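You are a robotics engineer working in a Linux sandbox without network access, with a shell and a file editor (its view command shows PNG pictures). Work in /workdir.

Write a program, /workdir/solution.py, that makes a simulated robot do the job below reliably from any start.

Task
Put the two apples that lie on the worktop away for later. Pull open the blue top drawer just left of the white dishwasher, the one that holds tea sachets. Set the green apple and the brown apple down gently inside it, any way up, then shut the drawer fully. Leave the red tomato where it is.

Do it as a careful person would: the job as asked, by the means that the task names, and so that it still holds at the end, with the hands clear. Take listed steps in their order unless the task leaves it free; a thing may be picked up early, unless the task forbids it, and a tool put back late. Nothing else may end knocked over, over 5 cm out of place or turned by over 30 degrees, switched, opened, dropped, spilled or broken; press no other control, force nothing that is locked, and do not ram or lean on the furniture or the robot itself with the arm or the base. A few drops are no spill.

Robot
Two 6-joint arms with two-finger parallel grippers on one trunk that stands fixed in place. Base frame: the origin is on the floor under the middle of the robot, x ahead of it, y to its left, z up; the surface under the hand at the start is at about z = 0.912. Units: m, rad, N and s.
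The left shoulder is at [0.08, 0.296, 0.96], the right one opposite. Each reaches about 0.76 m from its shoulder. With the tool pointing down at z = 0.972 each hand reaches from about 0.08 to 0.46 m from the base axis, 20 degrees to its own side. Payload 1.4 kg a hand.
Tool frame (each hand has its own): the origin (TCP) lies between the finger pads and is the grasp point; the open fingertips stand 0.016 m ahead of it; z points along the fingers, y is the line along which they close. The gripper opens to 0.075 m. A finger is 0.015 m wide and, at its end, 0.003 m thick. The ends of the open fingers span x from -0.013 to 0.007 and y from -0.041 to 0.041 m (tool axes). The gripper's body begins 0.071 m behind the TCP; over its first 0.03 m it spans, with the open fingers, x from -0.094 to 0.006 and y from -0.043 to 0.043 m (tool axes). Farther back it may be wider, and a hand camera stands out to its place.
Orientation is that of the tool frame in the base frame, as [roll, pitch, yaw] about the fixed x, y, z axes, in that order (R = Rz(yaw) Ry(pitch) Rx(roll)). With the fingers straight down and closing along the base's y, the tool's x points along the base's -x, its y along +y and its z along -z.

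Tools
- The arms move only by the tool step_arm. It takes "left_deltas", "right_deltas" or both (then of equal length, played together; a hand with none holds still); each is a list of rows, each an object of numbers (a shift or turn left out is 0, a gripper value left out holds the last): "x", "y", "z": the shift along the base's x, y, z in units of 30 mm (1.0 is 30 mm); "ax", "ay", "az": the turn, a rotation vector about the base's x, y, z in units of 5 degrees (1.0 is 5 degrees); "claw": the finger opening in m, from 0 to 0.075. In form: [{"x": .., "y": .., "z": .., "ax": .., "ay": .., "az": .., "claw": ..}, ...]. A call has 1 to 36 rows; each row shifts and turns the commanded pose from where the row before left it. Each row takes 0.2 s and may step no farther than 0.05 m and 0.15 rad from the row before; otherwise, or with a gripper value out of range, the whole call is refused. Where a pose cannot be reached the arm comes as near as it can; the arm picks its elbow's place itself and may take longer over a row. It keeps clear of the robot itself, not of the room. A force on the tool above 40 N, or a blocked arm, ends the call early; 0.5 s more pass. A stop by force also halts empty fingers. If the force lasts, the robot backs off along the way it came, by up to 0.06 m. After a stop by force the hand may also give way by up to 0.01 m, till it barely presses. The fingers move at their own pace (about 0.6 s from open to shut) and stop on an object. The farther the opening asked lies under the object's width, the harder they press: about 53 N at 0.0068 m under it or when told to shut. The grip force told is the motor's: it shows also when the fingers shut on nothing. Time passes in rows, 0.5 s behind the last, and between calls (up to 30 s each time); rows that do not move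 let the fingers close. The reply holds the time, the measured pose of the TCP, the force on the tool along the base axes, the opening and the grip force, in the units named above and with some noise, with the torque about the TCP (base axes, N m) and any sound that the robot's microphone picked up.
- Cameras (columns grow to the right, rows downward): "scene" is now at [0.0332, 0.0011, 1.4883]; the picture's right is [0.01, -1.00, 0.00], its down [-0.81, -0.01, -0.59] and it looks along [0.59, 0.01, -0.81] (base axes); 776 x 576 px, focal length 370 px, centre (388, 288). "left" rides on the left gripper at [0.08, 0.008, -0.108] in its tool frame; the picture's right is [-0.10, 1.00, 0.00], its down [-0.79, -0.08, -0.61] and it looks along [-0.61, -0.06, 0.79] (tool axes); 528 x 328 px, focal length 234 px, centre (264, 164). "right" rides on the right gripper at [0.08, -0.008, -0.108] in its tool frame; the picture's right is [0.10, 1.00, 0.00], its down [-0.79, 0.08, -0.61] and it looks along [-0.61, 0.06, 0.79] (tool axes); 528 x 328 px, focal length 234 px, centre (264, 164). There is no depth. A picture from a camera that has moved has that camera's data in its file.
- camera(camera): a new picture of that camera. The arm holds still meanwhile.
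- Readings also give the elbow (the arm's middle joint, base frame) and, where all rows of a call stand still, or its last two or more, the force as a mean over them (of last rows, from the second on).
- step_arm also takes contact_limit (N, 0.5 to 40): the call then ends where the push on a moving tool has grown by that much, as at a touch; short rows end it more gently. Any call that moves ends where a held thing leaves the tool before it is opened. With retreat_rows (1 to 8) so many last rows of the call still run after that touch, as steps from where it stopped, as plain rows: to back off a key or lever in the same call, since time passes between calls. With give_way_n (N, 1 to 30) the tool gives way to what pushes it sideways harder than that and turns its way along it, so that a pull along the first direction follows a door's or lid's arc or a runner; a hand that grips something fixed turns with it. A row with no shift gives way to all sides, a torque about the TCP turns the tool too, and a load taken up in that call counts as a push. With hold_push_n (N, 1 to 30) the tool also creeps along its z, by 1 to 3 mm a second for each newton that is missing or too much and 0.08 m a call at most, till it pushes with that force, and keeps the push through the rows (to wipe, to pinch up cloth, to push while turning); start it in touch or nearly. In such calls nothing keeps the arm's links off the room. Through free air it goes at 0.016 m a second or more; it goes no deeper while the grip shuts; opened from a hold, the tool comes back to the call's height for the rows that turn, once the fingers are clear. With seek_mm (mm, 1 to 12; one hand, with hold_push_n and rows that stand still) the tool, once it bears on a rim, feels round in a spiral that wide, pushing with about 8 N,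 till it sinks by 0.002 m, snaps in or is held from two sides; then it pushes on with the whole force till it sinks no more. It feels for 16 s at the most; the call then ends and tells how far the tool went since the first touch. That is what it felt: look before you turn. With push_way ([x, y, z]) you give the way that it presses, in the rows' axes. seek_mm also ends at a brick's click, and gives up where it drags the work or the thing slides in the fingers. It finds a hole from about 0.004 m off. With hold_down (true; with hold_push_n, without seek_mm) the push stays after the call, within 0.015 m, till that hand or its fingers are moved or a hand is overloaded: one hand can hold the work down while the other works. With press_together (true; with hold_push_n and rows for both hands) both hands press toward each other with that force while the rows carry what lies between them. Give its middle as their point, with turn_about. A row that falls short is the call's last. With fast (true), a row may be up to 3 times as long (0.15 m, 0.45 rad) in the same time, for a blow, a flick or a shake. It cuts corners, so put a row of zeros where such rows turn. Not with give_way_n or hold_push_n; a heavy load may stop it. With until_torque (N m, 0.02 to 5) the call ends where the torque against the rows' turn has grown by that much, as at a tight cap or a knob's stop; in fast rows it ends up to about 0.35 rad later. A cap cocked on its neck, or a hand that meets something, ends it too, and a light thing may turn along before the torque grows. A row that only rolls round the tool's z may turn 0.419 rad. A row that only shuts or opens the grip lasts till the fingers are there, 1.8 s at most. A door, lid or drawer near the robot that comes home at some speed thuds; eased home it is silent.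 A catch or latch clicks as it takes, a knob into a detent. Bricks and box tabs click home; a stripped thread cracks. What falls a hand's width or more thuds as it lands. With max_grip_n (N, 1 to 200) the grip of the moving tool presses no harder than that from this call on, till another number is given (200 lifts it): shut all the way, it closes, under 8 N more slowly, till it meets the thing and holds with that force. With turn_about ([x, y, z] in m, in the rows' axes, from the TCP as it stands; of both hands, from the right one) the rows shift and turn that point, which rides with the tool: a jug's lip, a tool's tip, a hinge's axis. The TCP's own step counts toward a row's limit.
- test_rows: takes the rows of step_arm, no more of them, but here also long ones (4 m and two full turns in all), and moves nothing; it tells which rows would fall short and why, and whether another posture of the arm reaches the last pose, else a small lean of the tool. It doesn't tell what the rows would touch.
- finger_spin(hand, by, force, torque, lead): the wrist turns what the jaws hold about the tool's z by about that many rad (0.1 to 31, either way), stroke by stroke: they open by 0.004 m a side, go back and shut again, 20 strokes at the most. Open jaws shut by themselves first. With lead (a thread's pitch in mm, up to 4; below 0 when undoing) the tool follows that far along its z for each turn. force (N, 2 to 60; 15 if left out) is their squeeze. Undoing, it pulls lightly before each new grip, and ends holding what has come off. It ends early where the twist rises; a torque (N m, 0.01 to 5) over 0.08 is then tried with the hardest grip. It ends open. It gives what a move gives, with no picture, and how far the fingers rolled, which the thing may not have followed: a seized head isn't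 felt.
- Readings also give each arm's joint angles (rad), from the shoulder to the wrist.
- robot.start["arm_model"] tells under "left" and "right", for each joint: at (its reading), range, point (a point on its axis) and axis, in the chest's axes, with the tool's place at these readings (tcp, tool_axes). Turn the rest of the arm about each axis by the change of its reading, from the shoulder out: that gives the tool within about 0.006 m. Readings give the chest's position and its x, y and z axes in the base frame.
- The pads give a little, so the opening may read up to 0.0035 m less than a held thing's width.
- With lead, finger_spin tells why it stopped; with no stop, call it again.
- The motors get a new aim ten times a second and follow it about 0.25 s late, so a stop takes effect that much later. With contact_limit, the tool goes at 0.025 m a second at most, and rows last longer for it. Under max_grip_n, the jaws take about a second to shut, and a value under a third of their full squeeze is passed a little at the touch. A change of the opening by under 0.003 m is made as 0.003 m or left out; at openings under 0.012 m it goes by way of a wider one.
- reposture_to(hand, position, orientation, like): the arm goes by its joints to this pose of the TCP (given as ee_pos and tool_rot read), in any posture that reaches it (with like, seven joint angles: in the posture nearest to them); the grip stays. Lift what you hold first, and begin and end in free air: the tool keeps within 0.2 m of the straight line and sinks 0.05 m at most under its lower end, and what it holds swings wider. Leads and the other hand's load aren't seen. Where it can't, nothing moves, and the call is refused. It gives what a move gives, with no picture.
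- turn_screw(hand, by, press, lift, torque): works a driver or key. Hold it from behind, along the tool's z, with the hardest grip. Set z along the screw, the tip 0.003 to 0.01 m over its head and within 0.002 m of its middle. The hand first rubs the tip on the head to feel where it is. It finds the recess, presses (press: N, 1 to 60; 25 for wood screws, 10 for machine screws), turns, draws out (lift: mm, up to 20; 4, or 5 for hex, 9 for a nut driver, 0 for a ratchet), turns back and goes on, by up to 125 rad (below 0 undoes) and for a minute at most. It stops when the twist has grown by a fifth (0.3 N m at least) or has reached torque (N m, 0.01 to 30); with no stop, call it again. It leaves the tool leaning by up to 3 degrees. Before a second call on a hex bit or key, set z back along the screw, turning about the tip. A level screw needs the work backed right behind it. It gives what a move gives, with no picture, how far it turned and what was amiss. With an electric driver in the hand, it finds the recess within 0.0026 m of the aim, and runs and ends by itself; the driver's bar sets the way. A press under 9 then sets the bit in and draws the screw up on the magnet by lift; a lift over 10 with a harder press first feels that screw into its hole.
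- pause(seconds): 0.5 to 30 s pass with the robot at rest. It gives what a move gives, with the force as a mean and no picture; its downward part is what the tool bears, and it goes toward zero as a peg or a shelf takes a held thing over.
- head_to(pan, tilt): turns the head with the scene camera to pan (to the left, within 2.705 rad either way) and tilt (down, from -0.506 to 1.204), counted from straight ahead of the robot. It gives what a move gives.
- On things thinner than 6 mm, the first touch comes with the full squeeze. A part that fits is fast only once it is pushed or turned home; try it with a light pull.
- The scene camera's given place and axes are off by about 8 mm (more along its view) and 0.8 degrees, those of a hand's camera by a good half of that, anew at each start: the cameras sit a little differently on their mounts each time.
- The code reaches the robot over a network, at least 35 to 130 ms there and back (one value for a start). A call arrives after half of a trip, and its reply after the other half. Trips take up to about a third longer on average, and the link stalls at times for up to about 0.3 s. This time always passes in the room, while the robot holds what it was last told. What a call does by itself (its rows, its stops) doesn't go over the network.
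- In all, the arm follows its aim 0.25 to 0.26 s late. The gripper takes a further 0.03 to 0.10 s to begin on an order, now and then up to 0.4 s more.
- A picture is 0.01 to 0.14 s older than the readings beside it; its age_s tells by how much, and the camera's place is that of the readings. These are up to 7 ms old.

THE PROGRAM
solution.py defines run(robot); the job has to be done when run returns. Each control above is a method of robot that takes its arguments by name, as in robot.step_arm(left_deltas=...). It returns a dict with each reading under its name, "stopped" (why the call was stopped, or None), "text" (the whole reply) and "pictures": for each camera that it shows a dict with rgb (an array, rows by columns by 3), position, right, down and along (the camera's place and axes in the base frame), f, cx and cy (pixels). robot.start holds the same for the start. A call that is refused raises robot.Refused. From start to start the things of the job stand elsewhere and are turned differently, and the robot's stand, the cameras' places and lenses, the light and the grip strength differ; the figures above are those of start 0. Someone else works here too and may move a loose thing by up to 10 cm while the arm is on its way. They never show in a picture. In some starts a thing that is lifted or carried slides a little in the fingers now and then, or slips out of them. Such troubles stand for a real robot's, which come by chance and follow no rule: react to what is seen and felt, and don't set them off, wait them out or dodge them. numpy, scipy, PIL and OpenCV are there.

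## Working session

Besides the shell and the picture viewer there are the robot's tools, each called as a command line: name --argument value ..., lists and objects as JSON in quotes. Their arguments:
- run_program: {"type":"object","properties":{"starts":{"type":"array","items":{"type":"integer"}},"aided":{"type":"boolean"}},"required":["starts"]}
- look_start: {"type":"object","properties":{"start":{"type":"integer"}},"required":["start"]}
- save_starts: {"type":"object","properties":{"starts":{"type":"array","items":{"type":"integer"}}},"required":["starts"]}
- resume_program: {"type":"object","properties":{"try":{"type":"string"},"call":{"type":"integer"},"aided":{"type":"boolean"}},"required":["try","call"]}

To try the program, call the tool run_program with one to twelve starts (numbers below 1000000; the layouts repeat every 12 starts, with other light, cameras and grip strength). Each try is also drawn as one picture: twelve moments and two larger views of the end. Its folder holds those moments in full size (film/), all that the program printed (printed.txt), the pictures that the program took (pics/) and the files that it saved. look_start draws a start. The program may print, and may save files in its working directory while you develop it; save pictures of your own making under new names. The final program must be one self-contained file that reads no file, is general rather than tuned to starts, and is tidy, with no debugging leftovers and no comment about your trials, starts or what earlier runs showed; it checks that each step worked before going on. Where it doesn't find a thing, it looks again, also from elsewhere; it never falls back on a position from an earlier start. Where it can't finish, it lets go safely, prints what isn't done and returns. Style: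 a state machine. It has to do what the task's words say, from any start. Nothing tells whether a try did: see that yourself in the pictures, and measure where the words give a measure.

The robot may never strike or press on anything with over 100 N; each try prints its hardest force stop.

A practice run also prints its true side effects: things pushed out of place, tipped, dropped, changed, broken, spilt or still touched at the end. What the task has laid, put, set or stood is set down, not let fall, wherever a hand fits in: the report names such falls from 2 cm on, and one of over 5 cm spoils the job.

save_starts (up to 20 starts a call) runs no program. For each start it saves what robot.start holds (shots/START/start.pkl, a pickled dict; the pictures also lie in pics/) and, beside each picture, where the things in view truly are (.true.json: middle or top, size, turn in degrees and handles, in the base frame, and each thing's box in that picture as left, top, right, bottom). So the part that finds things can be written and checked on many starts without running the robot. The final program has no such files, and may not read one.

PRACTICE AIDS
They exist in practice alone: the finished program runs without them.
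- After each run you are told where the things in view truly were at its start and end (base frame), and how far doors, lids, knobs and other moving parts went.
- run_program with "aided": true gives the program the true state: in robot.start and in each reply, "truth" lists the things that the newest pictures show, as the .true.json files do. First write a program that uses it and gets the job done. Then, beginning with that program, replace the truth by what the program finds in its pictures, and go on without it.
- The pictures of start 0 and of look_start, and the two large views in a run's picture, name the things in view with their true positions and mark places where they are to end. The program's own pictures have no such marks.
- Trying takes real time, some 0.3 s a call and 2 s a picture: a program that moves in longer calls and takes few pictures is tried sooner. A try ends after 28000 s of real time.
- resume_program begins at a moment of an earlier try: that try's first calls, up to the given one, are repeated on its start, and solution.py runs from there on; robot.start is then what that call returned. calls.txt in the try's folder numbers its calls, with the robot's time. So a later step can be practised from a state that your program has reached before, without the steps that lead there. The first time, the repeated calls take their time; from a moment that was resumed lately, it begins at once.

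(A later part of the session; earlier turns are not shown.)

View /workdir/dev/chk.png

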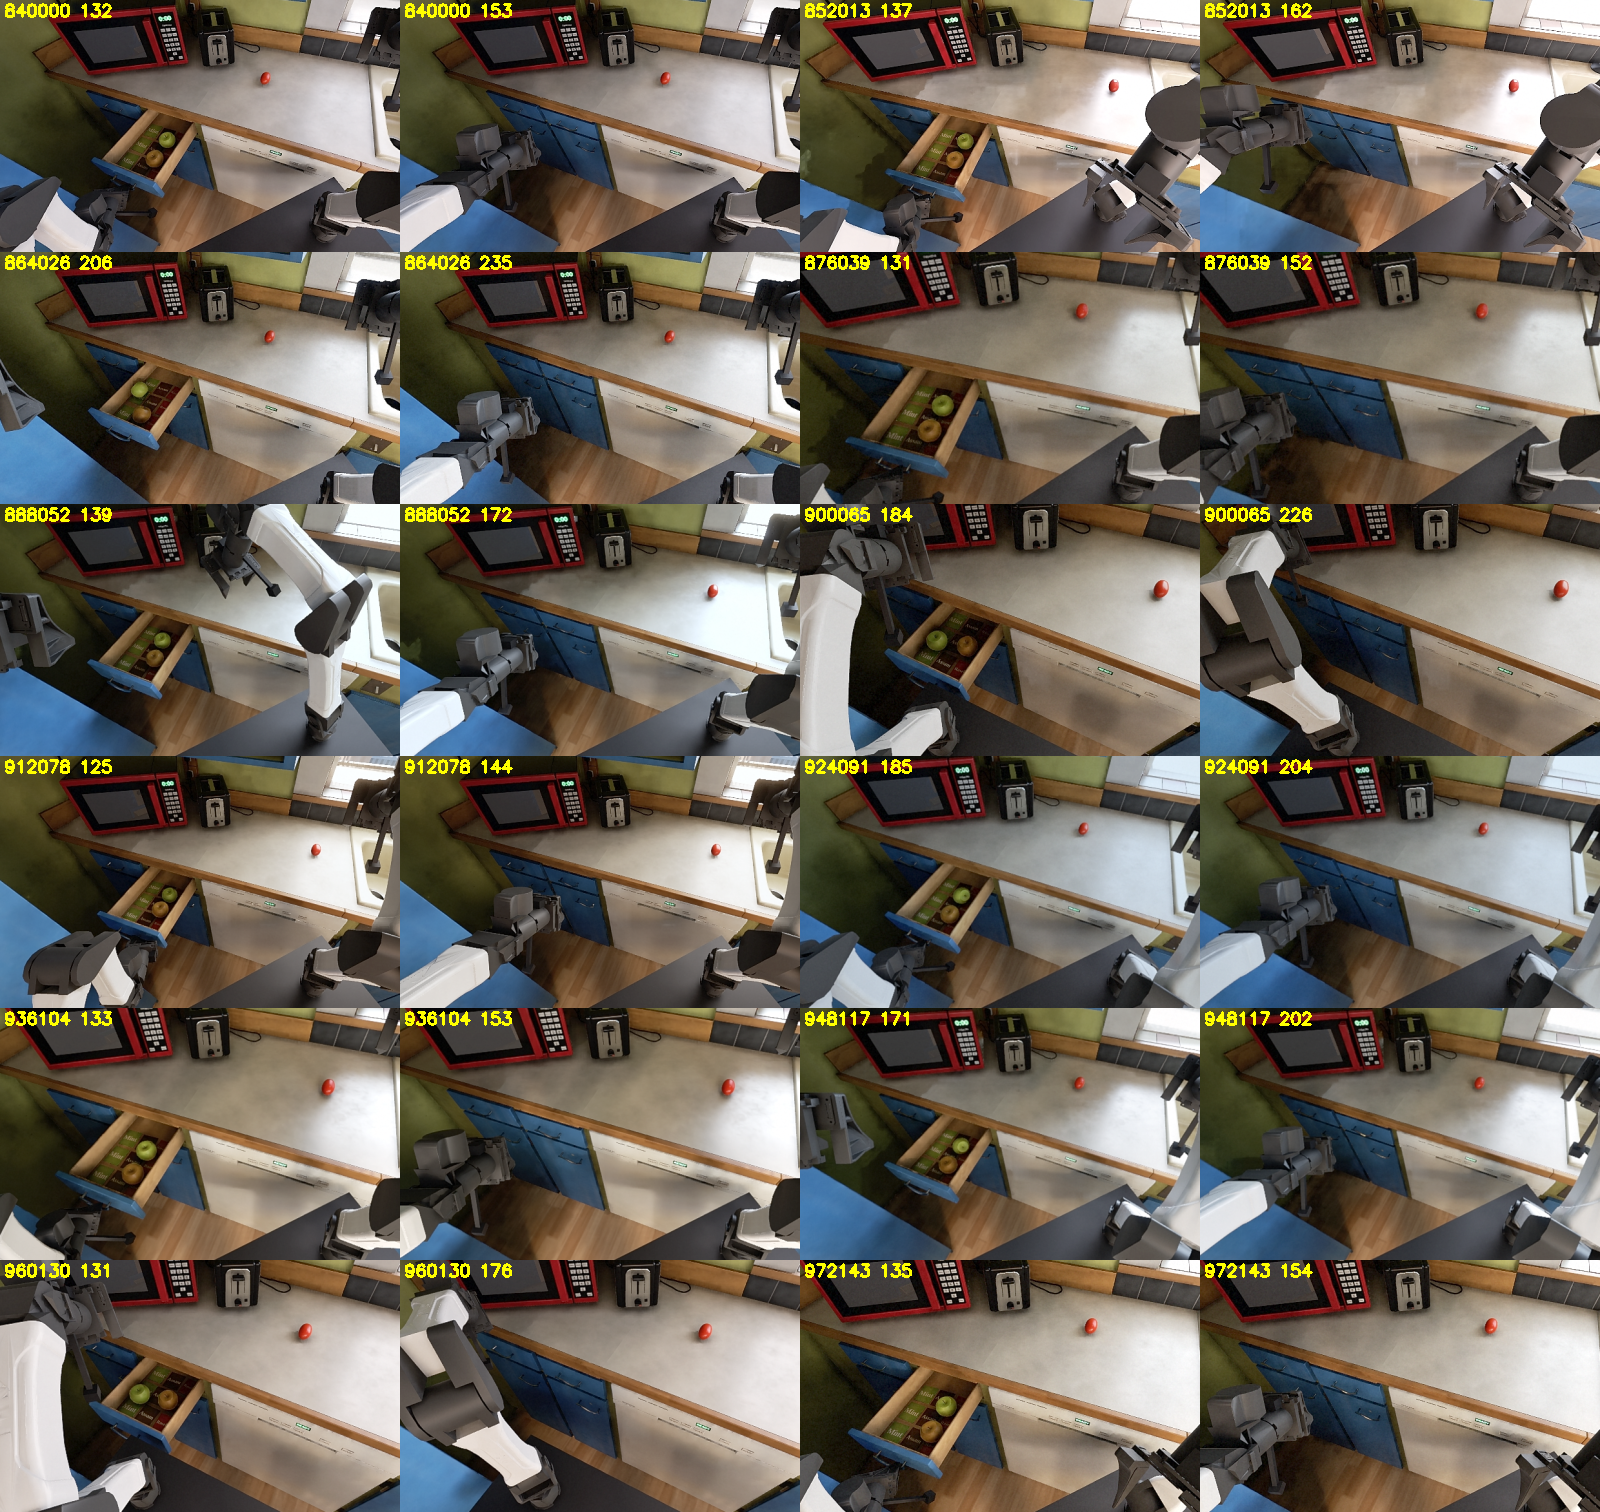

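View /workdir/dev/m1.png

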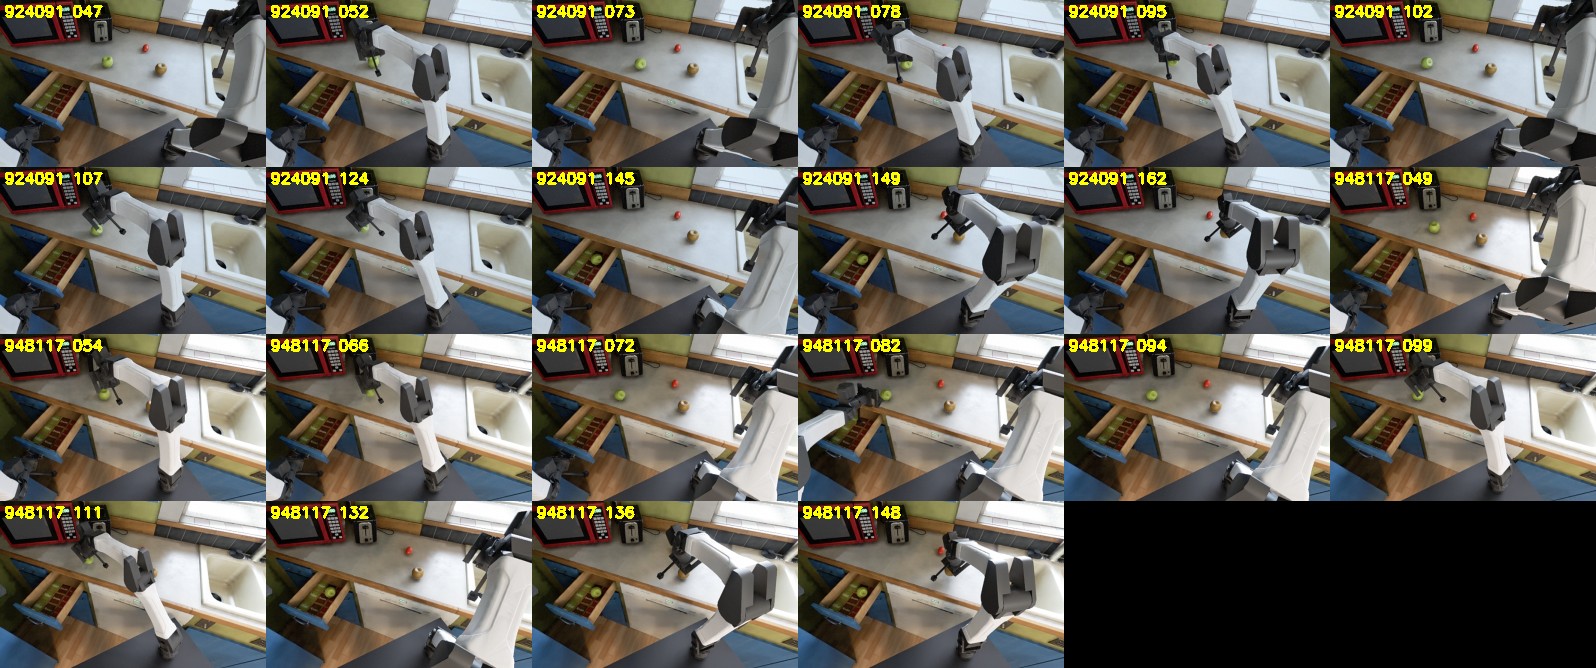

